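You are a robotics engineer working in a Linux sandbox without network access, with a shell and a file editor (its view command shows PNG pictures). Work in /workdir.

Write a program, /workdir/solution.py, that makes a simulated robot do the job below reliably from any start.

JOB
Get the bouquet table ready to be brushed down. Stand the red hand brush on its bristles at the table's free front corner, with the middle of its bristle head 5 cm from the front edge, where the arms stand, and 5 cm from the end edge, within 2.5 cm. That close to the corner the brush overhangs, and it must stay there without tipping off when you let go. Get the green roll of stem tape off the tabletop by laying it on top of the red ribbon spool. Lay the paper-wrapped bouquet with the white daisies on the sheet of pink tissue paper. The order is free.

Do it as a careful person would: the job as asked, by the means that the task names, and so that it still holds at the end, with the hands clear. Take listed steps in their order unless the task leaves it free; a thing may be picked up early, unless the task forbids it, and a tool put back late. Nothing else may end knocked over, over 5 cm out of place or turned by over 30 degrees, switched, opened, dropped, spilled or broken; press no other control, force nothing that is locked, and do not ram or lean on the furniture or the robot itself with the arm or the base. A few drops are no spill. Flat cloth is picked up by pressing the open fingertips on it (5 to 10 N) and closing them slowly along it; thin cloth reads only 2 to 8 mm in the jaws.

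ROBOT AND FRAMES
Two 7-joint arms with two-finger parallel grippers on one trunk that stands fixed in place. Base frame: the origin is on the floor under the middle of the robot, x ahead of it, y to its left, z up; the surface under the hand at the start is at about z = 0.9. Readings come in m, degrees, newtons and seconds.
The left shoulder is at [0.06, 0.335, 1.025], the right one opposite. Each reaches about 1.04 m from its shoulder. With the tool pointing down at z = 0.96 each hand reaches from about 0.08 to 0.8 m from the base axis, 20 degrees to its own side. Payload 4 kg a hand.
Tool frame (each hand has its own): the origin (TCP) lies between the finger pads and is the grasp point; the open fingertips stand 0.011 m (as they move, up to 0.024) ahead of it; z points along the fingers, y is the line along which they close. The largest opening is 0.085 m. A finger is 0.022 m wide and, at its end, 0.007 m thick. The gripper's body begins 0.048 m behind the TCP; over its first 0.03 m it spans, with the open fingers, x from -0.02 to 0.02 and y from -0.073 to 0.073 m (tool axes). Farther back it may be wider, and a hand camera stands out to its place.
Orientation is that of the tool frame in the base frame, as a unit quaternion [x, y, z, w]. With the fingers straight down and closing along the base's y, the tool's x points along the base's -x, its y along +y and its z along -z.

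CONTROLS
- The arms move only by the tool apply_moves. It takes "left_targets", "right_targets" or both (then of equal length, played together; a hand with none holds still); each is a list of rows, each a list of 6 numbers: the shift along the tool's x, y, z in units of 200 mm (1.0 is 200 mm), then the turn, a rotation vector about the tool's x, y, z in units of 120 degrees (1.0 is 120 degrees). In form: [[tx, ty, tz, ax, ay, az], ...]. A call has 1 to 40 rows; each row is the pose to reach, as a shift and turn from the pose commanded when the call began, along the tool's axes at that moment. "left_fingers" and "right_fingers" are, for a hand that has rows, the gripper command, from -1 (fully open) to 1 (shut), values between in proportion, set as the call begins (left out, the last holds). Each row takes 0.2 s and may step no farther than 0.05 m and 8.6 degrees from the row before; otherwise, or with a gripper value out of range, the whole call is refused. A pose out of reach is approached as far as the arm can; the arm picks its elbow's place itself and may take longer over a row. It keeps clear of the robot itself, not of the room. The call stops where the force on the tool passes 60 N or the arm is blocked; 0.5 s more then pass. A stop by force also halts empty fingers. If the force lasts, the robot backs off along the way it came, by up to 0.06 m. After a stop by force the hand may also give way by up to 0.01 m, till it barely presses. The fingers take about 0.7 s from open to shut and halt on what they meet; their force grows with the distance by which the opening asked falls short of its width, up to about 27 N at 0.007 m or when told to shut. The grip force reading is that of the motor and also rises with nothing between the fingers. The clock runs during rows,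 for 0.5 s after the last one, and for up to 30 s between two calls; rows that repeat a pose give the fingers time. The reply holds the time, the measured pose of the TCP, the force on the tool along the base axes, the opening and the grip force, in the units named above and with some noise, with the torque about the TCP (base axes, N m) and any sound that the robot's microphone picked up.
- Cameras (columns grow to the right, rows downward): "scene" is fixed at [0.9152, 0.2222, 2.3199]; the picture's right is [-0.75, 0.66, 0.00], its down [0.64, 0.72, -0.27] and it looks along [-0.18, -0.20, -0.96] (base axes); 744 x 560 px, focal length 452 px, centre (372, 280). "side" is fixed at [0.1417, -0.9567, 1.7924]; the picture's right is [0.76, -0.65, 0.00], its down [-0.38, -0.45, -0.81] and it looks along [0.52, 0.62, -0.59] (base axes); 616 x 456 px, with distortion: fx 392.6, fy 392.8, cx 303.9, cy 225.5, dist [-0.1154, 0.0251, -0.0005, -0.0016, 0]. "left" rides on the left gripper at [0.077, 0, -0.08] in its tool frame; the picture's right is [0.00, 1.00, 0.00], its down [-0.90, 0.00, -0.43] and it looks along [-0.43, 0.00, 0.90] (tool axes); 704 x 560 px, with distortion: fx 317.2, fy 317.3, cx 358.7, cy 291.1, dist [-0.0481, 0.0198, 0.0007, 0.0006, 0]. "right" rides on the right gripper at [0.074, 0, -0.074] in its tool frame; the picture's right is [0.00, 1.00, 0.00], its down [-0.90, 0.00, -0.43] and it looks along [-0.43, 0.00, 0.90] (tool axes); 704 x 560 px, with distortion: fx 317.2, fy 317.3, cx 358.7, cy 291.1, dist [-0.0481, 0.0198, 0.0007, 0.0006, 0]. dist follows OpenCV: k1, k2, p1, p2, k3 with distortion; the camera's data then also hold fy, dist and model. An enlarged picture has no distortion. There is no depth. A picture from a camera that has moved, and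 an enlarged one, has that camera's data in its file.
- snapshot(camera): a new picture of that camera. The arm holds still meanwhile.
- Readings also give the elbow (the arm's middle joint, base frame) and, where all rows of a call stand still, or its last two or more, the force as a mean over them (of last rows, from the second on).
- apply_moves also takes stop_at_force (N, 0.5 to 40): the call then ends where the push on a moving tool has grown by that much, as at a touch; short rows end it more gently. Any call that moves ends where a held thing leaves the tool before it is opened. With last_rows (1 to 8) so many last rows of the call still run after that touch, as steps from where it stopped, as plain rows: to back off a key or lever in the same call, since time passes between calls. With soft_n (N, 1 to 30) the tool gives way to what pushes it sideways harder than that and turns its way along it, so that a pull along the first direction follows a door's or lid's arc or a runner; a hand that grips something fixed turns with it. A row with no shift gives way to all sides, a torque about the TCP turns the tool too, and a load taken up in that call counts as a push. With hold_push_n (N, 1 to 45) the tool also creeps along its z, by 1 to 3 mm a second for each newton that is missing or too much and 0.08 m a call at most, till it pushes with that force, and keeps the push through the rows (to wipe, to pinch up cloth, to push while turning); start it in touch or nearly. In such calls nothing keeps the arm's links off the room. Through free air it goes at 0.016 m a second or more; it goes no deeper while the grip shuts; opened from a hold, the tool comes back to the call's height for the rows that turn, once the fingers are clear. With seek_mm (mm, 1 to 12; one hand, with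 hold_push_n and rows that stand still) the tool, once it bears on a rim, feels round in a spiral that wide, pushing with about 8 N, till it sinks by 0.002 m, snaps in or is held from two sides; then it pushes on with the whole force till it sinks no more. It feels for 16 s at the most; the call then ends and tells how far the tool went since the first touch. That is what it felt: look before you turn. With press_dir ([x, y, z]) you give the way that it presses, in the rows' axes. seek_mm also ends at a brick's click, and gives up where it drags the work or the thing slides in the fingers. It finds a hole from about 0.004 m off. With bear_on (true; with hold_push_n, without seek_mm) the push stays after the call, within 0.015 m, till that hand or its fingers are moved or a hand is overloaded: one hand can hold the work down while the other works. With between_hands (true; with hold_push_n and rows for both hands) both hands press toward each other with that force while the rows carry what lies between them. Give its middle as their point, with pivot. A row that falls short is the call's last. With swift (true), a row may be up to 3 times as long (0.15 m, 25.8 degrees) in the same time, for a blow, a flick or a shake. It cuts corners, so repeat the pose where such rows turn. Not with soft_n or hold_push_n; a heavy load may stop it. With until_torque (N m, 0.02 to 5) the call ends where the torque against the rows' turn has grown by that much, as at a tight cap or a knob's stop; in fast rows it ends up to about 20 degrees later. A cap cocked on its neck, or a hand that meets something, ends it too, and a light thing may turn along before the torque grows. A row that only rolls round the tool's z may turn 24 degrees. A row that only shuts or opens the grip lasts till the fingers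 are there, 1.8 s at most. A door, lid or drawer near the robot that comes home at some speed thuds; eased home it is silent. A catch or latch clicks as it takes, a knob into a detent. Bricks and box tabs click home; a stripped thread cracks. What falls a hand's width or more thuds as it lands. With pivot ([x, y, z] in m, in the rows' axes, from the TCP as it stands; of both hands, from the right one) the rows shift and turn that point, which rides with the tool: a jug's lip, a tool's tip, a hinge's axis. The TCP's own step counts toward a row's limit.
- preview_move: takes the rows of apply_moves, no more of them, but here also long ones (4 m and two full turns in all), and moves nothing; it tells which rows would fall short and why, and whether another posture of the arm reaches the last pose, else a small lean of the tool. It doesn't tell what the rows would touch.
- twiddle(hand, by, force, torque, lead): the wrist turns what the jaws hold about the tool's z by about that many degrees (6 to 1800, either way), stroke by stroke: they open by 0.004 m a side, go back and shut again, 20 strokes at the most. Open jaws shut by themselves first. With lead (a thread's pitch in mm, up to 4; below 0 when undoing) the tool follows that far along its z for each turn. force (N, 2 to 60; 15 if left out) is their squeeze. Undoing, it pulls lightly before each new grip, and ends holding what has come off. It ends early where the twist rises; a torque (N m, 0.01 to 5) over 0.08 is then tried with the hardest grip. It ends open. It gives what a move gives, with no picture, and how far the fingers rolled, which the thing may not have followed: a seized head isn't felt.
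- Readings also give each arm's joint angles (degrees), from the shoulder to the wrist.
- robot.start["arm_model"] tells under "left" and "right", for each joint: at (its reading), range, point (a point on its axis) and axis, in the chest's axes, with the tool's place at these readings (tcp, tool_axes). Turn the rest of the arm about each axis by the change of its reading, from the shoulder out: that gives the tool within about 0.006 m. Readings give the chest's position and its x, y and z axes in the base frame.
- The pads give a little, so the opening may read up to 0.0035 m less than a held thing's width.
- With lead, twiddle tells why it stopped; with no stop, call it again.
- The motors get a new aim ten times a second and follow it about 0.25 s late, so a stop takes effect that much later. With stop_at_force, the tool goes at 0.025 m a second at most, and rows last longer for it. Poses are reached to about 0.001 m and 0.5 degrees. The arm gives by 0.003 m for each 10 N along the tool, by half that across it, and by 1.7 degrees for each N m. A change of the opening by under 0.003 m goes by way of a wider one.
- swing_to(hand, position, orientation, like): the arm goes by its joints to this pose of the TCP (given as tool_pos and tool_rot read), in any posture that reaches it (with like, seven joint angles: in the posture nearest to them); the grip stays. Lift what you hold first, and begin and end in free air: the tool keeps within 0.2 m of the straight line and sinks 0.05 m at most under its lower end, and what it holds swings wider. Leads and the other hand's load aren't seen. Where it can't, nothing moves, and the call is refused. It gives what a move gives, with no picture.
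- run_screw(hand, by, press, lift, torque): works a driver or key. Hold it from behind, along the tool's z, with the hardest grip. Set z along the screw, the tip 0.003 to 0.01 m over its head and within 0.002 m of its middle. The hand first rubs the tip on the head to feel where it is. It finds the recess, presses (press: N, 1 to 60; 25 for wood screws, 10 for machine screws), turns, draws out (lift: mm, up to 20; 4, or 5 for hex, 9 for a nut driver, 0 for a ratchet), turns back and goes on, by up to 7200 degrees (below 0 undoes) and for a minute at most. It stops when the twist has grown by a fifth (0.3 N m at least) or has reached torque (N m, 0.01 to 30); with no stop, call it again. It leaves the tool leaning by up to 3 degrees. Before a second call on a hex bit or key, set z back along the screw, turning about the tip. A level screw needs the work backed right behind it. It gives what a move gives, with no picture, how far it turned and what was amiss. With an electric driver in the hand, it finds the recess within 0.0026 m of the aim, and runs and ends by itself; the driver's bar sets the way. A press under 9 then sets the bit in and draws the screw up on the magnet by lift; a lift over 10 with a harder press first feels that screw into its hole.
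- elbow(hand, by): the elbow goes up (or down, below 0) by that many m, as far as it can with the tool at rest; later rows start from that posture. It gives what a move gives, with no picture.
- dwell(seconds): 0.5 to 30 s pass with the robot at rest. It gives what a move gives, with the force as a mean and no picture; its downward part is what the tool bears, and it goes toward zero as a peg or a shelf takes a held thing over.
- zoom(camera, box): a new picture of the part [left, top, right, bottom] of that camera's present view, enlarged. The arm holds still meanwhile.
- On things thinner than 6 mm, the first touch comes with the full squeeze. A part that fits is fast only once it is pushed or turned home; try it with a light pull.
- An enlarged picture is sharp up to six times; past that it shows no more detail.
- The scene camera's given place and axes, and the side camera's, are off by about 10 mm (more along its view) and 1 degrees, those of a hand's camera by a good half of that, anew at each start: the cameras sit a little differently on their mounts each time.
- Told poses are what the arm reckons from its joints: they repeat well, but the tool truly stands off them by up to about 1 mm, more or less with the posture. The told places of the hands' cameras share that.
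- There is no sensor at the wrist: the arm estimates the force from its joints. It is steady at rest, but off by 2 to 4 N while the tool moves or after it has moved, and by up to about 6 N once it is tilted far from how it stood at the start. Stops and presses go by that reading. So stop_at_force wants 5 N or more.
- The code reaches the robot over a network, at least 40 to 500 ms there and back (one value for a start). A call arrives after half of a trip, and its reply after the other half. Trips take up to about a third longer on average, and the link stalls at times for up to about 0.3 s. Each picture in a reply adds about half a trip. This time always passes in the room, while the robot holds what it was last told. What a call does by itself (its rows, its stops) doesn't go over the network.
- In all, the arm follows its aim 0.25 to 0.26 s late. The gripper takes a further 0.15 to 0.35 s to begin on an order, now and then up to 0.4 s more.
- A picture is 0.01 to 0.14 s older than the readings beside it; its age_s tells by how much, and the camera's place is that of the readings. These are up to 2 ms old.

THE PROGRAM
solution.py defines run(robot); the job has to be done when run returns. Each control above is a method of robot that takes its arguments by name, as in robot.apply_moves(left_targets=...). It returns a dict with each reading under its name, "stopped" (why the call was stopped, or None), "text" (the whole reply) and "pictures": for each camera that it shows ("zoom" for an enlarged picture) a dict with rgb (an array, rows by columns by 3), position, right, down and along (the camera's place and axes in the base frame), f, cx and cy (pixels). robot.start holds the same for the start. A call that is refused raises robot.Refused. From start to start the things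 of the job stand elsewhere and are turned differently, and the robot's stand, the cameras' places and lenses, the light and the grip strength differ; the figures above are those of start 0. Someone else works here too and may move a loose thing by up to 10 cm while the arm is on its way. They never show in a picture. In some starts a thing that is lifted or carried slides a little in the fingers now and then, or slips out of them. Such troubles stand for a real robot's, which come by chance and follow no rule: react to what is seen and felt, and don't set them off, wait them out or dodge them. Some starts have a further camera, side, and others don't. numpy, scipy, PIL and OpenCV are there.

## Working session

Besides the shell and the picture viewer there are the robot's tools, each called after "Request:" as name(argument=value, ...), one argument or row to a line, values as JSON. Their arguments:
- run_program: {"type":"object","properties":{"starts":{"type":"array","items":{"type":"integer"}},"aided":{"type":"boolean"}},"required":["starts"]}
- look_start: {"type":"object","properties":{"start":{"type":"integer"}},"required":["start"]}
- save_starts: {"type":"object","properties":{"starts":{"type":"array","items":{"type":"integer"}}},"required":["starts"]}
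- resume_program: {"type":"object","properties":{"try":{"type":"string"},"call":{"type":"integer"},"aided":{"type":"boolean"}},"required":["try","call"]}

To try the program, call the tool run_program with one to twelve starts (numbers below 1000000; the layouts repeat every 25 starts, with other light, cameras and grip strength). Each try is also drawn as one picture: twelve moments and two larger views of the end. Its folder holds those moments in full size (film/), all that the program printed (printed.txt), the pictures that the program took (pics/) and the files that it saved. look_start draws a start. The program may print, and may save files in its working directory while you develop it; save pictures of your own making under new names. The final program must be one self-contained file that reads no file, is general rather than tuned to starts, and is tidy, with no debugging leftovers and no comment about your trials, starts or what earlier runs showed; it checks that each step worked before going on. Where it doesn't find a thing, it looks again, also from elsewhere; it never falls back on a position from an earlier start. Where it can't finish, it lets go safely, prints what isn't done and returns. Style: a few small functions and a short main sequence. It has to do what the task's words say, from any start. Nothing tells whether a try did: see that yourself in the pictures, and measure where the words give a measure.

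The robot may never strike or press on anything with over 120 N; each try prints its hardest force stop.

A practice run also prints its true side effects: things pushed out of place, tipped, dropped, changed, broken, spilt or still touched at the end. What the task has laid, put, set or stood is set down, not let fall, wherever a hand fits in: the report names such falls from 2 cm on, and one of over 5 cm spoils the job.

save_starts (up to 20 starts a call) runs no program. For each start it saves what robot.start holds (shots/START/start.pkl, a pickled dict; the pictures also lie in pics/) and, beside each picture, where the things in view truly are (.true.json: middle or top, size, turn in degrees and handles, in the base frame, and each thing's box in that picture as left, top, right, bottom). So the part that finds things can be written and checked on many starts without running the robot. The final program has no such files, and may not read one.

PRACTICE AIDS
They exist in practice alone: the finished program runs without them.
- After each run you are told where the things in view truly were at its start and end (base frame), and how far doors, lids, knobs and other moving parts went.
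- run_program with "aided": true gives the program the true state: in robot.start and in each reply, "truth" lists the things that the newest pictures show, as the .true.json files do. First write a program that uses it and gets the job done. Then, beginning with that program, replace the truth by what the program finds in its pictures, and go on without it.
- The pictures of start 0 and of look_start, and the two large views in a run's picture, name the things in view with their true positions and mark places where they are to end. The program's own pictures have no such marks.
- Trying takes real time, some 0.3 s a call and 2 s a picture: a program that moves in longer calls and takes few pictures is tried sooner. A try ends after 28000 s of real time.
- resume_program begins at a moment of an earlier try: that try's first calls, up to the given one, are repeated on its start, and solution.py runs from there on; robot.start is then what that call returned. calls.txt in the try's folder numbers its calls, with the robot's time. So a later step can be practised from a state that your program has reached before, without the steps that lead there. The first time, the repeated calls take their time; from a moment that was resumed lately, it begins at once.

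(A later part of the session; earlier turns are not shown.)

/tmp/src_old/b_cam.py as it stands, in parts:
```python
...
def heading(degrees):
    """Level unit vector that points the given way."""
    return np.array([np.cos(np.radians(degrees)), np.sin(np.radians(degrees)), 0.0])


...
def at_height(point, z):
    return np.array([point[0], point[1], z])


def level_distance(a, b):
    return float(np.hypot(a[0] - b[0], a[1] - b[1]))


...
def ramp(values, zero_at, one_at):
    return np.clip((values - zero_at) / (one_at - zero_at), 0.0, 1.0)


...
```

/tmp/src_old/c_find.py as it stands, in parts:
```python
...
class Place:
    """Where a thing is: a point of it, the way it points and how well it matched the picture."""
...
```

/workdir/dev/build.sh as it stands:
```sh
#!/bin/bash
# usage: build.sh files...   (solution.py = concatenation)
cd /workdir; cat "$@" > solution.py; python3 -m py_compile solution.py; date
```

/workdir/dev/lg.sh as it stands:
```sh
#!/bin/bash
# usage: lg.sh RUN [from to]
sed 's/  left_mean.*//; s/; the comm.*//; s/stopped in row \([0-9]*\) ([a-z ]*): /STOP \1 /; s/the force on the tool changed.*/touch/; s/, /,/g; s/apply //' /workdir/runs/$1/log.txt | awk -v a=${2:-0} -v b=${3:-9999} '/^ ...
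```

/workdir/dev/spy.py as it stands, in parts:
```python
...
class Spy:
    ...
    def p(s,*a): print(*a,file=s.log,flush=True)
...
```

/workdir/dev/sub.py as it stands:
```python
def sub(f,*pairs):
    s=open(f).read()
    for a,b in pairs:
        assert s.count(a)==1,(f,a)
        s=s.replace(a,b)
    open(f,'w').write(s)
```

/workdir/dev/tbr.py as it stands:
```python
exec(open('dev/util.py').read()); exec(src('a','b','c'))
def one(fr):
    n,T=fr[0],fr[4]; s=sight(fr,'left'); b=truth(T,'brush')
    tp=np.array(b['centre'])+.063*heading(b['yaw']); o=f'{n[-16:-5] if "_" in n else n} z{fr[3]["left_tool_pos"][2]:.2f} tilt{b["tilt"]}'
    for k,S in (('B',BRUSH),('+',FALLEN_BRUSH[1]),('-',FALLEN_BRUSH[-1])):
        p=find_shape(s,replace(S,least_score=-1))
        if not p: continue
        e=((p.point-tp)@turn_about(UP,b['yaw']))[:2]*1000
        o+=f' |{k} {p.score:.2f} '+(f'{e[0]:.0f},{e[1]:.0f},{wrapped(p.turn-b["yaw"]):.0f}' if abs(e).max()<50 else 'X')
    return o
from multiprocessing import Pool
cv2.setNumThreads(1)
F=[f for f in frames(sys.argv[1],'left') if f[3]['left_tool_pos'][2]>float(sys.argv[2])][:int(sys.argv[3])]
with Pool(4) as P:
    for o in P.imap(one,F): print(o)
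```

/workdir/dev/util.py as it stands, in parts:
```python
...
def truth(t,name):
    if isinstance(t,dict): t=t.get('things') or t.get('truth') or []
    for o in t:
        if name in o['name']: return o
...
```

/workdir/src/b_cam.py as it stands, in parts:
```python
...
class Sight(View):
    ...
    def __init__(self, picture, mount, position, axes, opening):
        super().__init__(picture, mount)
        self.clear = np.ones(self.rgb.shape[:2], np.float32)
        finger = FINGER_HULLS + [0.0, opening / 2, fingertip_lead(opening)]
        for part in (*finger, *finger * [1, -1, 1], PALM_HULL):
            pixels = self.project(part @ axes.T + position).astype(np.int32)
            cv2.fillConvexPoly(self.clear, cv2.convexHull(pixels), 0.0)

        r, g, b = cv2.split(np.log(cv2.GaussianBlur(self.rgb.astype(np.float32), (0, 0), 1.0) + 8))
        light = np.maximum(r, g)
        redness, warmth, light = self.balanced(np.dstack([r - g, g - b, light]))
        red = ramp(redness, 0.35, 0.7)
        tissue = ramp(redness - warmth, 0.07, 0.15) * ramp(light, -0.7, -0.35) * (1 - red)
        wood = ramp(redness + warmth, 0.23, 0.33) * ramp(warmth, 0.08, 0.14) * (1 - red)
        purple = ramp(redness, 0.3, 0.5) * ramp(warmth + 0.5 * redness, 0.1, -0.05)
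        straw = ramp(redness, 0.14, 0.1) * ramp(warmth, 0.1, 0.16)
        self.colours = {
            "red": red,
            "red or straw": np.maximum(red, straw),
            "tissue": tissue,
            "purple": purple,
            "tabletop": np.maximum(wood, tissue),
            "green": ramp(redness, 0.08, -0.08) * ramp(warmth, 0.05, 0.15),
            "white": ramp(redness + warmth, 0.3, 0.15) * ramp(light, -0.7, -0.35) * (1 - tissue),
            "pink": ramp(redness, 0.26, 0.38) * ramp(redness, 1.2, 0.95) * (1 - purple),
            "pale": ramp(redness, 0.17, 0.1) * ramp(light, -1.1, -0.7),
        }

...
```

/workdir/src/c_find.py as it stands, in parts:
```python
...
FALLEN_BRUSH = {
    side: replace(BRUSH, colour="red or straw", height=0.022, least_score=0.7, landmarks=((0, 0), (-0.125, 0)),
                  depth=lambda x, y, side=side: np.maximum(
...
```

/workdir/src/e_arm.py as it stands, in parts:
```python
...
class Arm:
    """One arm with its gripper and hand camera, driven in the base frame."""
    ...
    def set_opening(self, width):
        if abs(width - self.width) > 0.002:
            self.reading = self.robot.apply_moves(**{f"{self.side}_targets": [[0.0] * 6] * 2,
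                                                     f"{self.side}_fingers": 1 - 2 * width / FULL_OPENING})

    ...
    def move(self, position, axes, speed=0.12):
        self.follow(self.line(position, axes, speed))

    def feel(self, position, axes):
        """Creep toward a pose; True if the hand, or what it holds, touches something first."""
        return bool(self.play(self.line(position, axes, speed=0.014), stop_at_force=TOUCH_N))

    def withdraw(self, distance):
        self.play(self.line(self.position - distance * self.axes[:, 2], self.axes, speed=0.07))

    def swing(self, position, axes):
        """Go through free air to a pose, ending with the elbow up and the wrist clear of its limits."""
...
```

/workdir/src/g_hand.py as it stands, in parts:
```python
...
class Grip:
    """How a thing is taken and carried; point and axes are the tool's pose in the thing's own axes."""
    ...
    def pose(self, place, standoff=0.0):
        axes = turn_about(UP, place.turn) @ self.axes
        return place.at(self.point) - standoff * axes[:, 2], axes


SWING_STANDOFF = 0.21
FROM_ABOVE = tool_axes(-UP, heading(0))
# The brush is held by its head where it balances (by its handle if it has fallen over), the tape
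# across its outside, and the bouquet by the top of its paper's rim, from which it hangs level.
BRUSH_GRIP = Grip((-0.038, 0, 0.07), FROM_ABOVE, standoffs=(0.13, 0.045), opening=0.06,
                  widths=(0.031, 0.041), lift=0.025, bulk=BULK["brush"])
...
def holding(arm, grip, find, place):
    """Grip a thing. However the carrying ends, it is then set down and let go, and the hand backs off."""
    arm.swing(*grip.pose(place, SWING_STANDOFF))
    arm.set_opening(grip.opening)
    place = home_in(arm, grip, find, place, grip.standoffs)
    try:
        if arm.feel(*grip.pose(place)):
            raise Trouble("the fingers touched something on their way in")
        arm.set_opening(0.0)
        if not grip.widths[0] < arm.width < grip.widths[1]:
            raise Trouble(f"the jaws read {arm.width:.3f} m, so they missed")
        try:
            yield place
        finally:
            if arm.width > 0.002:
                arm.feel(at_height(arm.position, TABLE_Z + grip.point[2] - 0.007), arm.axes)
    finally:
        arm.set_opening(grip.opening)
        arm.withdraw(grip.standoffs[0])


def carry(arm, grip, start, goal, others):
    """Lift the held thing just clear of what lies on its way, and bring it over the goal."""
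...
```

View /tmp/o.png

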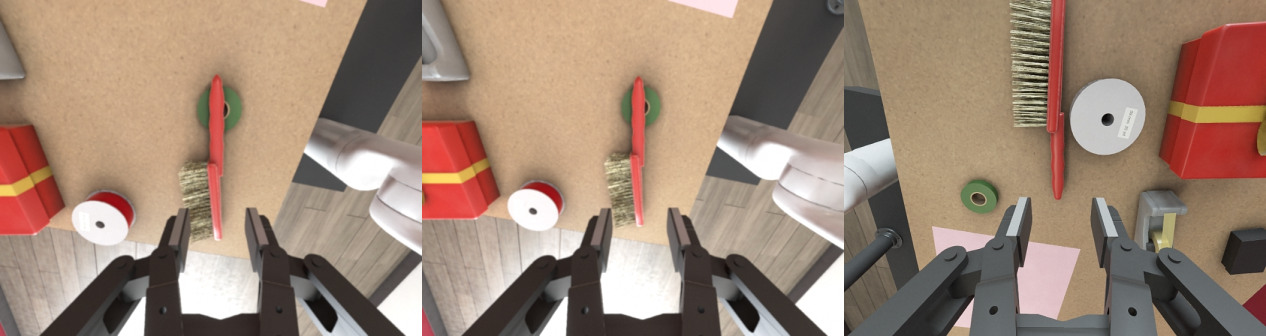

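```bash
cd /workdir && python3 - <<'E'
exec(open('dev/sub.py').read())
sub('src/b_cam.py',('straw = ramp(redness, 0.14, 0.1) * ramp(warmth, 0.1, 0.16)','straw = ramp(redness, -0.03, 0.02) * ramp(redness, 0.14, 0.1) * ramp(warmth, 0.1, 0.16)'))
sub('src/c_find.py',('height=0.022, least_score=0.7,','height=0.022, least_score=0.66,'))
E
python3 dev/tbr.py '010_start3[24]' 0 7
cat > dev/e6.py <<'E'


def run(robot):
    left = Arm(robot, "left")
    def T(k): return [t for n,t in robot.truth.items() if k in n][0]
    def brush():
        b=T('brush'); return Place(at_height(np.array(b['centre'])+.063*heading(b['yaw']),.9),b['yaw'])
    grip=replace(BRUSH_GRIP,point=(-0.038,0,0.052),opening=0.055)
    b=brush(); A=Place(b.point+[-.02,.01,0],95); B=Place(b.point+[-.15,.08,0],135)
    left.swing(*grip.pose(b,SWING_STANDOFF)); left.set_opening(grip.opening)
    for k in range(5):
        b=brush()
        if T('brush')['tilt']>20: break
        g=max((A,B),key=lambda p:level_distance(p.point,b.point))
        left.move(*grip.pose(b,.06)); left.move(*grip.pose(b),speed=.05); left.set_opening(0); w=left.width
        try: carry(left,grip,b,g,np.empty((0,5))); left.feel(at_height(left.position,.945),left.axes); r='ok'
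        except Trouble as t: r=str(t)[-30:]
        w2=left.width; tl=T('brush')['tilt']
        left.set_opening(grip.opening); left.withdraw(.06)
        print(k,w,w2,r,'tilt',tl,T('brush')['tilt'],((brush().point-g.point)*1000).round()[:2])
E
dev/build.sh src/*.py dev/e6.py dev/spy.py
```

```text
tart32/p005 z1.31 tilt0 |B 0.92 2,4,1 |+ 0.46 -1,2,12 |- 0.60 -8,-0,-7
tart32/p007 z1.32 tilt0 |B 0.86 -2,2,0
tart32/p019 z1.31 tilt89 |B 0.55 17,25,0 |+ 0.87 3,1,-1 |- 0.53 3,-15,-2
tart32/p021 z1.31 tilt89 |B 0.55 16,25,0 |+ 0.87 3,1,-1 |- 0.53 3,-15,-2
tart32/p025 z1.12 tilt89 |B 0.47 X |+ 0.75 4,-3,-1
tart32/p027 z1.16 tilt89 |B 0.48 -9,24,0 |+ 0.77 6,-3,-1
tart32/p031 z1.31 tilt89 |B 0.55 17,25,0 |+ 0.87 3,1,-1 |- 0.52 1,2,178
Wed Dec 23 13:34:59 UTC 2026
```

Request:
run_program(
  starts=[25,26,27,28,29,30,31,33,36,37,50,51],
  aided=true,
)

```text
start 25: the program ran to its end; ended at 94 s after 43 calls; force stops 0; side effects: none; picture: runs/011_start25/film.png
truly, at the start (base frame, m): hand brush middle [0.54, 0.439, 0.939], turned 90.0 degrees; bouquet table middle [0.735, -0.26, 0.45], turned -90.0 degrees; stem tape middle [0.442, 0.277, 0.906], turned -68.0 degrees; new ribbon spool middle [0.672, 0.341, 0.92], turned -173.0 degrees; wrapped daisy bouquet middle [0.976, -0.459, 1.028], turned -90.0 degrees; tissue paper middle [0.52, 0.0, 0.9], its own corners [[0.36, 0.2, 0.9], [0.36, -0.2, 0.9], [0.68, -0.2, 0.9], [0.68, 0.2, 0.9]], 100% lying open
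truly, at the end (base frame, m): hand brush middle [0.435, 0.537, 0.939], turned 135.0 degrees; bouquet table middle [0.735, -0.26, 0.45], turned -90.0 degrees; stem tape middle [0.442, 0.277, 0.906], turned -68.0 degrees; new ribbon spool middle [0.672, 0.341, 0.92], turned -173.0 degrees; wrapped daisy bouquet middle [0.976, -0.459, 1.028], turned -90.0 degrees; tissue paper middle [0.52, 0.0, 0.9], its own corners [[0.36, 0.2, 0.9], [0.36, -0.2, 0.9], [0.68, -0.2, 0.9], [0.68, 0.2, 0.9]], 100% lying open; box lid middle [0.82, 0.53, 0.972], turned -78.0 degrees; gift box middle [0.82, 0.53, 0.936], turned -78.0 degrees
0 0.0357 0.0357 ok tilt 0 0 [1. 1.]
1 0.0357 0.0357 ok tilt 0 0 [2. 1.]
2 0.0357 0.0357 ok tilt 0 0 [0. 1.]
3 0.0357 0.0357 ok tilt 0 0 [1. 1.]
4 0.0357 0.0357 ok tilt 0 0 [ 0. -0.]

start 26: the program ran to its end; ended at 82 s after 43 calls; force stops 0; side effects: none; picture: runs/011_start26/film.png
truly, at the start (base frame, m): hand brush middle [0.49, 0.389, 0.939], turned 90.0 degrees; bouquet table middle [0.685, -0.31, 0.45], turned -90.0 degrees; stem tape middle [0.377, 0.211, 0.906], turned -97.0 degrees; new ribbon spool middle [0.589, 0.339, 0.92], turned 149.0 degrees; wrapped daisy bouquet middle [0.926, -0.509, 1.028], turned -90.0 degrees; tissue paper middle [0.47, -0.05, 0.9], its own corners [[0.31, 0.15, 0.9], [0.31, -0.25, 0.9], [0.63, -0.25, 0.9], [0.63, 0.15, 0.9]], 100% lying open; box lid middle [0.77, 0.48, 0.972], turned -78.0 degrees; gift box middle [0.77, 0.48, 0.936], turned -78.0 degrees; tape dispenser middle [0.75, 0.25, 0.936], turned -75.0 degrees
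truly, at the end (base frame, m): hand brush middle [0.384, 0.487, 0.939], turned 135.0 degrees; bouquet table middle [0.685, -0.31, 0.45], turned -90.0 degrees; stem tape middle [0.377, 0.211, 0.906], turned -97.0 degrees; new ribbon spool middle [0.589, 0.339, 0.92], turned 149.0 degrees; wrapped daisy bouquet middle [0.926, -0.509, 1.028], turned -90.0 degrees; tissue paper middle [0.47, -0.05, 0.9], its own corners [[0.31, 0.15, 0.9], [0.31, -0.25, 0.9], [0.63, -0.25, 0.9], [0.63, 0.15, 0.9]], 100% lying open; box lid middle [0.77, 0.48, 0.972], turned -78.0 degrees; gift box middle [0.77, 0.48, 0.936], turned -78.0 degrees
0 0.0356 0.0356 ok tilt 0 0 [-1.  1.]
1 0.0356 0.0356 ok tilt 0 0 [-0. -0.]
2 0.0356 0.0356 ok tilt 0 0 [-1. -0.]
3 0.0356 0.0356 ok tilt 0 0 [-0. -0.]
4 0.0356 0.0356 ok tilt 1 0 [-1. -0.]

start 27: the program ran to its end; ended at 88 s after 43 calls; force stops 0; side effects: none; picture: runs/011_start27/film.png
truly, at the start (base frame, m): hand brush middle [0.49, 0.389, 0.939], turned 90.0 degrees; bouquet table middle [0.685, -0.31, 0.45], turned -90.0 degrees; stem tape middle [0.35, 0.217, 0.906], turned 101.0 degrees; new ribbon spool middle [0.603, 0.29, 0.92], turned -56.0 degrees; wrapped daisy bouquet middle [0.926, -0.509, 1.028], turned -90.0 degrees; tissue paper middle [0.47, -0.05, 0.9], its own corners [[0.31, 0.15, 0.9], [0.31, -0.25, 0.9], [0.63, -0.25, 0.9], [0.63, 0.15, 0.9]], 100% lying open; box lid middle [0.77, 0.48, 0.972], turned -78.0 degrees; gift box middle [0.77, 0.48, 0.936], turned -78.0 degrees; tape dispenser middle [0.75, 0.25, 0.936], turned -75.0 degrees
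truly, at the end (base frame, m): hand brush middle [0.386, 0.487, 0.939], turned 135.0 degrees; bouquet table middle [0.685, -0.31, 0.45], turned -90.0 degrees; stem tape middle [0.35, 0.217, 0.906], turned 101.0 degrees; new ribbon spool middle [0.603, 0.29, 0.92], turned -56.0 degrees; wrapped daisy bouquet middle [0.926, -0.509, 1.028], turned -90.0 degrees; tissue paper middle [0.47, -0.05, 0.9], its own corners [[0.31, 0.15, 0.9], [0.31, -0.25, 0.9], [0.63, -0.25, 0.9], [0.63, 0.15, 0.9]], 100% lying open; box lid middle [0.77, 0.48, 0.972], turned -78.0 degrees; gift box middle [0.77, 0.48, 0.936], turned -78.0 degrees
0 0.0355 0.0355 ok tilt 0 0 [0. 1.]
1 0.0358 0.0358 ok tilt 1 0 [1. 1.]
2 0.0355 0.0358 ok tilt 2 0 [-3.  6.]
3 0.0355 0.0355 ok tilt 0 0 [ 1. -0.]
4 0.0355 0.0355 ok tilt 0 0 [ 1. -0.]

start 28: the program ran to its end; ended at 93 s after 42 calls; force stops 0; side effects: none; picture: runs/011_start28/film.png
truly, at the start (base frame, m): hand brush middle [0.39, 0.389, 0.939], turned 90.0 degrees; bouquet table middle [0.585, -0.31, 0.45], turned -90.0 degrees; stem tape middle [0.303, 0.232, 0.906], turned -43.0 degrees; new ribbon spool middle [0.505, 0.299, 0.92], turned -15.0 degrees; wrapped daisy bouquet middle [0.826, -0.509, 1.028], turned -90.0 degrees; tissue paper middle [0.37, -0.05, 0.9], its own corners [[0.21, 0.15, 0.9], [0.21, -0.25, 0.9], [0.53, -0.25, 0.9], [0.53, 0.15, 0.9]], 100% lying open; tape dispenser middle [0.65, 0.25, 0.936], turned -75.0 degrees
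truly, at the end (base frame, m): hand brush middle [0.284, 0.488, 0.939], turned 135.0 degrees; bouquet table middle [0.585, -0.31, 0.45], turned -90.0 degrees; stem tape middle [0.303, 0.232, 0.906], turned -43.0 degrees; new ribbon spool middle [0.505, 0.299, 0.92], turned -15.0 degrees; wrapped daisy bouquet middle [0.826, -0.509, 1.028], turned -90.0 degrees; tissue paper middle [0.37, -0.05, 0.9], its own corners [[0.21, 0.15, 0.9], [0.21, -0.25, 0.9], [0.53, -0.25, 0.9], [0.53, 0.15, 0.9]], 100% lying open; box lid middle [0.67, 0.48, 0.972], turned -78.0 degrees; gift box middle [0.67, 0.48, 0.936], turned -78.0 degrees; tape dispenser middle [0.65, 0.25, 0.936], turned -75.0 degrees
0 0.0356 0.0356 ok tilt 0 0 [-1.  1.]
1 0.0356 0.0356 ok tilt 0 0 [ 1. -0.]
2 0.0356 0.0356 ok tilt 0 0 [ 0. -0.]
3 0.0356 0.0356 ok tilt 0 0 [-0. -0.]
4 0.0356 0.0356 ok tilt 1 0 [-1.  1.]

start 29: the program ran to its end; ended at 105 s after 42 calls; force stops 0; side effects: none; picture: runs/011_start29/film.png
truly, at the start (base frame, m): hand brush middle [0.39, 0.389, 0.939], turned 90.0 degrees; bouquet table middle [0.585, -0.31, 0.45], turned -90.0 degrees; stem tape middle [0.219, 0.217, 0.906], turned -50.0 degrees; new ribbon spool middle [0.53, 0.283, 0.92], turned -169.0 degrees; wrapped daisy bouquet middle [0.826, -0.509, 1.028], turned -90.0 degrees; tissue paper middle [0.37, -0.05, 0.9], its own corners [[0.21, 0.15, 0.9], [0.21, -0.25, 0.9], [0.53, -0.25, 0.9], [0.53, 0.15, 0.9]], 100% lying open; tape dispenser middle [0.65, 0.25, 0.936], turned -75.0 degrees
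truly, at the end (base frame, m): hand brush middle [0.285, 0.487, 0.939], turned 135.0 degrees; bouquet table middle [0.585, -0.31, 0.45], turned -90.0 degrees; stem tape middle [0.219, 0.217, 0.906], turned -50.0 degrees; new ribbon spool middle [0.53, 0.283, 0.92], turned -169.0 degrees; wrapped daisy bouquet middle [0.826, -0.509, 1.028], turned -90.0 degrees; tissue paper middle [0.37, -0.05, 0.9], its own corners [[0.21, 0.15, 0.9], [0.21, -0.25, 0.9], [0.53, -0.25, 0.9], [0.53, 0.15, 0.9]], 100% lying open; tape dispenser middle [0.65, 0.25, 0.936], turned -75.0 degrees; box lid middle [0.67, 0.48, 0.972], turned -78.0 degrees; gift box middle [0.67, 0.48, 0.936], turned -78.0 degrees
0 0.0357 0.0357 ok tilt 0 0 [0. 1.]
1 0.0357 0.0357 ok tilt 1 0 [1. 2.]
2 0.0357 0.0357 ok tilt 1 0 [0. 2.]
3 0.0357 0.036 ok tilt 2 0 [ 1. 14.]
4 0.0357 0.0357 ok tilt 0 0 [ 0. -0.]

start 30: the program ran to its end; ended at 90 s after 43 calls; force stops 0; side effects: none; picture: runs/011_start30/film.png
truly, at the start (base frame, m): hand brush middle [0.39, 0.289, 0.939], turned 90.0 degrees; bouquet table middle [0.585, -0.41, 0.45], turned -90.0 degrees; stem tape middle [0.269, 0.122, 0.906], turned 57.0 degrees; new ribbon spool middle [0.496, 0.18, 0.92], turned -65.0 degrees; wrapped daisy bouquet middle [0.826, -0.609, 1.028], turned -90.0 degrees; tissue paper middle [0.37, -0.15, 0.9], its own corners [[0.21, 0.05, 0.9], [0.21, -0.35, 0.9], [0.53, -0.35, 0.9], [0.53, 0.05, 0.9]], 100% lying open; tape dispenser middle [0.65, 0.15, 0.936], turned -75.0 degrees; box lid middle [0.67, 0.38, 0.972], turned -78.0 degrees; gift box middle [0.67, 0.38, 0.936], turned -78.0 degrees
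truly, at the end (base frame, m): hand brush middle [0.284, 0.388, 0.939], turned 135.0 degrees; bouquet table middle [0.585, -0.41, 0.45], turned -90.0 degrees; stem tape middle [0.269, 0.122, 0.906], turned 57.0 degrees; new ribbon spool middle [0.496, 0.18, 0.92], turned -65.0 degrees; wrapped daisy bouquet middle [0.826, -0.609, 1.028], turned -90.0 degrees; tissue paper middle [0.37, -0.15, 0.9], its own corners [[0.21, 0.05, 0.9], [0.21, -0.35, 0.9], [0.53, -0.35, 0.9], [0.53, 0.05, 0.9]], 100% lying open; box lid middle [0.67, 0.38, 0.972], turned -78.0 degrees; gift box middle [0.67, 0.38, 0.936], turned -78.0 degrees; tape dispenser middle [0.65, 0.15, 0.936], turned -75.0 degrees
0 0.0357 0.0357 ok tilt 1 0 [ 0. -0.]
1 0.0357 0.0357 ok tilt 0 0 [1. 1.]
2 0.0357 0.0357 ok tilt 0 0 [ 0. -1.]
3 0.0357 0.0357 ok tilt 0 0 [1. 1.]
4 0.0357 0.0357 ok tilt 0 0 [-1.  1.]

start 31: the program ran to its end; ended at 93 s after 43 calls; force stops 0; side effects: none; picture: runs/011_start31/film.png
truly, at the start (base frame, m): hand brush middle [0.44, 0.339, 0.939], turned 90.0 degrees; bouquet table middle [0.635, -0.36, 0.45], turned -90.0 degrees; stem tape middle [0.337, 0.212, 0.906], turned -27.0 degrees; new ribbon spool middle [0.548, 0.292, 0.92], turned 84.0 degrees; wrapped daisy bouquet middle [0.876, -0.558, 1.028], turned -90.0 degrees; tissue paper middle [0.42, -0.1, 0.9], its own corners [[0.26, 0.1, 0.9], [0.26, -0.3, 0.9], [0.58, -0.3, 0.9], [0.58, 0.1, 0.9]], 100% lying open; box lid middle [0.72, 0.43, 0.972], turned -78.0 degrees; gift box middle [0.72, 0.43, 0.936], turned -78.0 degrees; tape dispenser middle [0.7, 0.2, 0.936], turned -75.0 degrees
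truly, at the end (base frame, m): hand brush middle [0.335, 0.439, 0.939], turned 135.0 degrees; bouquet table middle [0.635, -0.36, 0.45], turned -90.0 degrees; stem tape middle [0.337, 0.212, 0.906], turned -27.0 degrees; new ribbon spool middle [0.548, 0.292, 0.92], turned 84.0 degrees; wrapped daisy bouquet middle [0.876, -0.558, 1.028], turned -90.0 degrees; tissue paper middle [0.42, -0.1, 0.9], its own corners [[0.26, 0.1, 0.9], [0.26, -0.3, 0.9], [0.58, -0.3, 0.9], [0.58, 0.1, 0.9]], 100% lying open; box lid middle [0.72, 0.43, 0.972], turned -78.0 degrees; gift box middle [0.72, 0.43, 0.936], turned -78.0 degrees
0 0.0356 0.0356 ok tilt 0 0 [0. 1.]
1 0.0356 0.0356 ok tilt 0 0 [ 2. -0.]
2 0.0356 0.0356 ok tilt 0 0 [0. 1.]
3 0.0356 0.0356 ok tilt 0 0 [ 1. -1.]
4 0.0356 0.0356 ok tilt 1 0 [0. 2.]

start 33: the program ran to its end; ended at 85 s after 43 calls; force stops 0; side effects: none; picture: runs/011_start33/film.png
truly, at the start (base frame, m): hand brush middle [0.39, 0.389, 0.939], turned 90.0 degrees; bouquet table middle [0.585, -0.31, 0.45], turned -90.0 degrees; stem tape middle [0.222, 0.278, 0.906], turned -152.0 degrees; new ribbon spool middle [0.504, 0.311, 0.92], turned -166.0 degrees; wrapped daisy bouquet middle [0.826, -0.509, 1.028], turned -90.0 degrees; tissue paper middle [0.37, -0.05, 0.9], its own corners [[0.21, 0.15, 0.9], [0.21, -0.25, 0.9], [0.53, -0.25, 0.9], [0.53, 0.15, 0.9]], 100% lying open; box lid middle [0.67, 0.48, 0.972], turned -78.0 degrees; gift box middle [0.67, 0.48, 0.936], turned -78.0 degrees; tape dispenser middle [0.65, 0.25, 0.936], turned -75.0 degrees
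truly, at the end (base frame, m): hand brush middle [0.284, 0.488, 0.939], turned 135.0 degrees; bouquet table middle [0.585, -0.31, 0.45], turned -90.0 degrees; stem tape middle [0.222, 0.278, 0.906], turned -152.0 degrees; new ribbon spool middle [0.504, 0.311, 0.92], turned -166.0 degrees; wrapped daisy bouquet middle [0.826, -0.509, 1.028], turned -90.0 degrees; tissue paper middle [0.37, -0.05, 0.9], its own corners [[0.21, 0.15, 0.9], [0.21, -0.25, 0.9], [0.53, -0.25, 0.9], [0.53, 0.15, 0.9]], 100% lying open; box lid middle [0.67, 0.48, 0.972], turned -78.0 degrees; gift box middle [0.67, 0.48, 0.936], turned -78.0 degrees; tape dispenser middle [0.65, 0.25, 0.936], turned -75.0 degrees
0 0.0356 0.0356 ok tilt 0 0 [0. 2.]
1 0.0356 0.0356 ok tilt 0 0 [-1. -0.]
2 0.0356 0.0356 ok tilt 0 0 [-1.  1.]
3 0.0356 0.0356 ok tilt 0 0 [ 2. -1.]
4 0.0356 0.0356 ok tilt 0 0 [-1.  1.]

start 36: the program ran to its end; ended at 83 s after 42 calls; force stops 0; side effects: none; picture: runs/011_start36/film.png
truly, at the start (base frame, m): hand brush middle [0.39, 0.389, 0.939], turned 90.0 degrees; bouquet table middle [0.585, -0.31, 0.45], turned -90.0 degrees; stem tape middle [0.311, 0.248, 0.906], turned -55.0 degrees; new ribbon spool middle [0.483, 0.412, 0.92], turned -101.0 degrees; wrapped daisy bouquet middle [0.826, -0.509, 1.028], turned -90.0 degrees; tissue paper middle [0.37, -0.05, 0.9], its own corners [[0.21, 0.15, 0.9], [0.21, -0.25, 0.9], [0.53, -0.25, 0.9], [0.53, 0.15, 0.9]], 100% lying open; tape dispenser middle [0.65, 0.25, 0.936], turned -75.0 degrees; box lid middle [0.67, 0.48, 0.972], turned -78.0 degrees; gift box middle [0.67, 0.48, 0.936], turned -78.0 degrees
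truly, at the end (base frame, m): hand brush middle [0.283, 0.485, 0.939], turned 135.0 degrees; bouquet table middle [0.585, -0.31, 0.45], turned -90.0 degrees; stem tape middle [0.311, 0.248, 0.906], turned -55.0 degrees; new ribbon spool middle [0.483, 0.412, 0.92], turned -101.0 degrees; wrapped daisy bouquet middle [0.826, -0.509, 1.028], turned -90.0 degrees; tissue paper middle [0.37, -0.05, 0.9], its own corners [[0.21, 0.15, 0.9], [0.21, -0.25, 0.9], [0.53, -0.25, 0.9], [0.53, 0.15, 0.9]], 100% lying open; tape dispenser middle [0.65, 0.25, 0.936], turned -75.0 degrees; box lid middle [0.67, 0.48, 0.972], turned -78.0 degrees; gift box middle [0.67, 0.48, 0.936], turned -78.0 degrees
0 0.0357 0.0357 ok tilt 0 0 [-2.  1.]
1 0.0357 0.0357 ok tilt 0 0 [-0. -0.]
2 0.0357 0.0357 ok tilt 0 0 [-1. -0.]
3 0.0357 0.0357 ok tilt 0 0 [-2.  1.]
4 0.036 0.0357 ok tilt 1 0 [-2. -2.]

start 37: the program ran to its end; ended at 92 s after 42 calls; force stops 0; side effects: none; picture: runs/011_start37/film.png
truly, at the start (base frame, m): hand brush middle [0.39, 0.289, 0.939], turned 90.0 degrees; bouquet table middle [0.585, -0.41, 0.45], turned -90.0 degrees; stem tape middle [0.254, 0.129, 0.906], turned 78.0 degrees; new ribbon spool middle [0.497, 0.166, 0.92], turned -173.0 degrees; wrapped daisy bouquet middle [0.826, -0.608, 1.028], turned -90.0 degrees; tissue paper middle [0.37, -0.15, 0.9], its own corners [[0.21, 0.05, 0.9], [0.21, -0.35, 0.9], [0.53, -0.35, 0.9], [0.53, 0.05, 0.9]], 100% lying open; tape dispenser middle [0.65, 0.15, 0.936], turned -75.0 degrees
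truly, at the end (base frame, m): hand brush middle [0.285, 0.388, 0.939], turned 135.0 degrees; bouquet table middle [0.585, -0.41, 0.45], turned -90.0 degrees; stem tape middle [0.254, 0.129, 0.906], turned 78.0 degrees; new ribbon spool middle [0.497, 0.166, 0.92], turned -173.0 degrees; wrapped daisy bouquet middle [0.826, -0.608, 1.028], turned -90.0 degrees; tissue paper middle [0.37, -0.15, 0.9], its own corners [[0.21, 0.05, 0.9], [0.21, -0.35, 0.9], [0.53, -0.35, 0.9], [0.53, 0.05, 0.9]], 100% lying open; box lid middle [0.67, 0.38, 0.972], turned -78.0 degrees; gift box middle [0.67, 0.38, 0.936], turned -78.0 degrees; tape dispenser middle [0.65, 0.15, 0.936], turned -75.0 degrees
0 0.0355 0.0355 ok tilt 0 0 [-1.  2.]
1 0.0355 0.0355 ok tilt 0 0 [1. 1.]
2 0.0355 0.0355 ok tilt 1 0 [ 0. -0.]
3 0.0355 0.0355 ok tilt 1 0 [1. 1.]
4 0.0355 0.0355 ok tilt 1 0 [0. 1.]

start 50: the program ran to its end; ended at 101 s after 43 calls; force stops 0; side effects: none; picture: runs/011_start50/film.png
truly, at the start (base frame, m): hand brush middle [0.54, 0.439, 0.939], turned 90.0 degrees; bouquet table middle [0.735, -0.26, 0.45], turned -90.0 degrees; stem tape middle [0.442, 0.277, 0.906], turned -68.0 degrees; new ribbon spool middle [0.672, 0.341, 0.92], turned -173.0 degrees; wrapped daisy bouquet middle [0.976, -0.458, 1.028], turned -90.0 degrees; tissue paper middle [0.52, 0.0, 0.9], its own corners [[0.36, 0.2, 0.9], [0.36, -0.2, 0.9], [0.68, -0.2, 0.9], [0.68, 0.2, 0.9]], 100% lying open
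truly, at the end (base frame, m): hand brush middle [0.435, 0.538, 0.939], turned 135.0 degrees; bouquet table middle [0.735, -0.26, 0.45], turned -90.0 degrees; stem tape middle [0.442, 0.277, 0.906], turned -68.0 degrees; new ribbon spool middle [0.672, 0.341, 0.92], turned -173.0 degrees; wrapped daisy bouquet middle [0.976, -0.458, 1.028], turned -90.0 degrees; tissue paper middle [0.52, 0.0, 0.9], its own corners [[0.36, 0.2, 0.9], [0.36, -0.2, 0.9], [0.68, -0.2, 0.9], [0.68, 0.2, 0.9]], 100% lying open; box lid middle [0.82, 0.53, 0.972], turned -78.0 degrees; gift box middle [0.82, 0.53, 0.936], turned -78.0 degrees
0 0.0357 0.0357 ok tilt 0 0 [0. 1.]
1 0.0357 0.0357 ok tilt 0 0 [ 2. -0.]
2 0.0357 0.0357 ok tilt 0 0 [ 0. -1.]
3 0.0357 0.0357 ok tilt 1 0 [ 0. -0.]
4 0.0357 0.0357 ok tilt 0 0 [0. 1.]

start 51: the program ran to its end; ended at 71 s after 33 calls; force stops 0; side effects: hand brush tipped; picture: runs/011_start51/film.png
truly, at the start (base frame, m): hand brush middle [0.49, 0.389, 0.939], turned 90.0 degrees; bouquet table middle [0.685, -0.31, 0.45], turned -90.0 degrees; stem tape middle [0.377, 0.211, 0.906], turned -97.0 degrees; new ribbon spool middle [0.589, 0.339, 0.92], turned 149.0 degrees; wrapped daisy bouquet middle [0.926, -0.509, 1.028], turned -90.0 degrees; tissue paper middle [0.47, -0.05, 0.9], its own corners [[0.31, 0.15, 0.9], [0.31, -0.25, 0.9], [0.63, -0.25, 0.9], [0.63, 0.15, 0.9]], 100% lying open
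truly, at the end (base frame, m): hand brush middle [0.482, 0.403, 0.918], turned 93.0 degrees; bouquet table middle [0.685, -0.31, 0.45], turned -90.0 degrees; stem tape middle [0.377, 0.211, 0.906], turned -97.0 degrees; new ribbon spool middle [0.589, 0.339, 0.92], turned 149.0 degrees; wrapped daisy bouquet middle [0.926, -0.509, 1.028], turned -90.0 degrees; tissue paper middle [0.47, -0.05, 0.9], its own corners [[0.31, 0.15, 0.9], [0.31, -0.25, 0.9], [0.63, -0.25, 0.9], [0.63, 0.15, 0.9]], 100% lying open; box lid middle [0.77, 0.48, 0.972], turned -78.0 degrees; gift box middle [0.77, 0.48, 0.936], turned -78.0 degrees; tape dispenser middle [0.75, 0.25, 0.936], turned -75.0 degrees
0 0.0355 0.0355 ok tilt 0 0 [0. 1.]
1 0.0355 0.0355 ok tilt 0 0 [-0. -1.]
2 0.0355 0.0355 ok tilt 1 0 [0. 0.]
3 0.0355 0.0 the thing has left the fingers tilt 91 90 [9. 4.]
```

```bash
cd /workdir && dev/lg.sh 011_start51 28 40; dev/lg.sh 011_start29 27 33; grep -h "held thing" -B3 -A2 runs/00[2-7]*/log.txt | grep -A4 -B2 "hand brush" | sed 's/ q \[.*\]//' | cut -c1-130
```

```text
28 l 61.7 [0.3663,0.5053,0.9513] F [0.6,0.6,0.3] w 0.0547 q [-8,13,26,112,-7,57,-97] 
29 l 63.3 [0.3662,0.5052,0.9513] F [0.9,0.7,0.9] w 0.0355 q [-8,13,26,112,-7,57,-97]
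30 l 64.7 [0.367,0.5052,0.9773] F [0.1,2.1,-3.0] w 0.0355 q [-8,11,26,109,-6,62,-98] 
      > hand brush [0.384,0.487,0.965] 134.0 0 0.926
31 l 68.1 [0.473,0.4234,0.9764] F [0.3,2.0,0.5] w 0.0 q [-2,20,15,96,-6,65,-76] 
      > hand brush [0.482,0.403,0.919] 93.0 91 0.9
32 l 69.8 [0.4729,0.4236,0.9766] F [-0.1,1.2,-0.6] w 0.0552 q [-2,20,15,97,-6,65,-76]
      > hand brush [0.482,0.403,0.918] 93.0 90 0.9
33 l 71.4 [0.4737,0.4237,1.0373] F [0.2,1.1,-1.6] w 0.0552 q [-1,16,16,89,-5,75,-78] 
27 l 71.5 [0.2674,0.5063,1.0121] F [-1.0,-0.2,-0.5] w 0.0549 q [-26,-3,14,116,1,67,-95] 
28 l 73.9 [0.2666,0.5069,0.9514] F [-0.1,-2.8,2.1] w 0.0549 q [-27,2,14,124,-1,54,-93] 
29 l 76.1 [0.2665,0.5067,0.9518] F [-1.2,-1.9,2.6] w 0.0357 q [-27,2,14,124,-1,54,-93]
30 l 77.9 [0.2683,0.5064,0.9771] F [-3.4,-3.0,-4.0] w 0.0357 q [-27,0,14,120,0,60,-94] 
      > hand brush [0.287,0.489,0.964] 135.0 0 0.925
31 l 81.7 [0.3731,0.4249,0.9772] F [-3.1,-1.7,-3.9] w 0.036 q [-15,7,3,112,-1,60,-77] 
      > hand brush [0.375,0.411,0.941] 95.0 2 0.898
32 l 83.4 [0.3731,0.4251,0.9752] F [-2.9,-0.4,-1.6] w 0.036 q [-15,8,3,112,-1,60,-77] STOP 4 touch
      > hand brush [0.375,0.411,0.939] 95.0 2 0.896
33 l 85.1 [0.3732,0.4252,0.9753] F [-1.2,0.7,0.2] w 0.0552 q [-15,8,3,112,-1,60,-77]
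      > hand brush [0.375,0.413,0.939] 94.0 0 0.9
      > hand brush [0.39, 0.389, 0.939] 90.0 1 0.9
13 apply l 27.4 [0.3903, 0.4146, 0.9897] F [0.1, -0.1, -1.6] w 0.0361 
      > hand brush [0.391, 0.391, 0.958] 90.0 1 0.919
14 apply l 30.0 [0.2841, 0.4782, 0.9891] F [-0.3, 0.7, 1.3] w 0.0 stopped in row 10 (left hand): the held thing left the tool; the
      > hand brush [0.364, 0.408, 0.939] 94.0 0 0.9
15 snapshot left
--
19 apply l 48.8 [0.3887, 0.3123, 0.9704] F [1.3, -0.4, 0.8] w 0.0359
20 apply l 50.4 [0.3887, 0.3132, 0.9954] F [0.5, 1.0, -4.3] w 0.0359 
      > hand brush [0.389, 0.29, 0.964] 90.0 1 0.925
21 apply l 54.0 [0.2818, 0.4103, 0.9952] F [0.0, 0.7, 0.1] w 0.0 stopped in row 15 (left hand): the held thing left the tool; the 
      > hand brush [0.351, 0.346, 0.918] 122.0 90 0.9
22 apply l 55.8 [0.2817, 0.4103, 0.9952] F [-0.1, 0.2, 0.5] w 0.0604
--
      > hand brush [0.491, 0.389, 0.939] 90.0 1 0.9
20 apply l 57.4 [0.4912, 0.4146, 0.9948] F [0.8, 0.6, -1.7] w 0.036 
      > hand brush [0.491, 0.39, 0.964] 90.0 0 0.925
21 apply l 60.3 [0.443, 0.4508, 0.9944] F [-0.5, 0.0, 0.0] w 0.0 stopped in row 10 (left hand): the held thing left the tool; the 
      > hand brush [0.476, 0.399, 0.939] 90.0 0 0.9
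22 apply l 62.5 [0.4434, 0.45, 0.9945] F [0.1, -1.0, -1.0] w 0.06
--
83 apply r 225.3 [0.8297, -0.4955, 1.1473] F [1.6, 2.1, -5.3] w 0.0076
84 apply r 228.1 [0.8292, -0.4951, 1.1836] F [3.3, -0.6, -10.5] w 0.0076 
```

```bash
cd /workdir && python3 - <<'E'
exec(open('dev/sub.py').read())
sub('src/g_hand.py',('Grip((-0.038, 0, 0.07), FROM_ABOVE, standoffs=(0.13, 0.045)','Grip((-0.038, 0, 0.06), FROM_ABOVE, standoffs=(0.14, 0.055)'),
('SWING_STANDOFF = 0.21\n','SWING_STANDOFF = 0.21\nPARTING_STANDOFF = 0.14\n'),('arm.withdraw(grip.standoffs[0])\n','arm.withdraw(PARTING_STANDOFF)\n'))
E
dev/build.sh src/*.py dev/spy.py
```

```text
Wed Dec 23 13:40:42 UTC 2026
```

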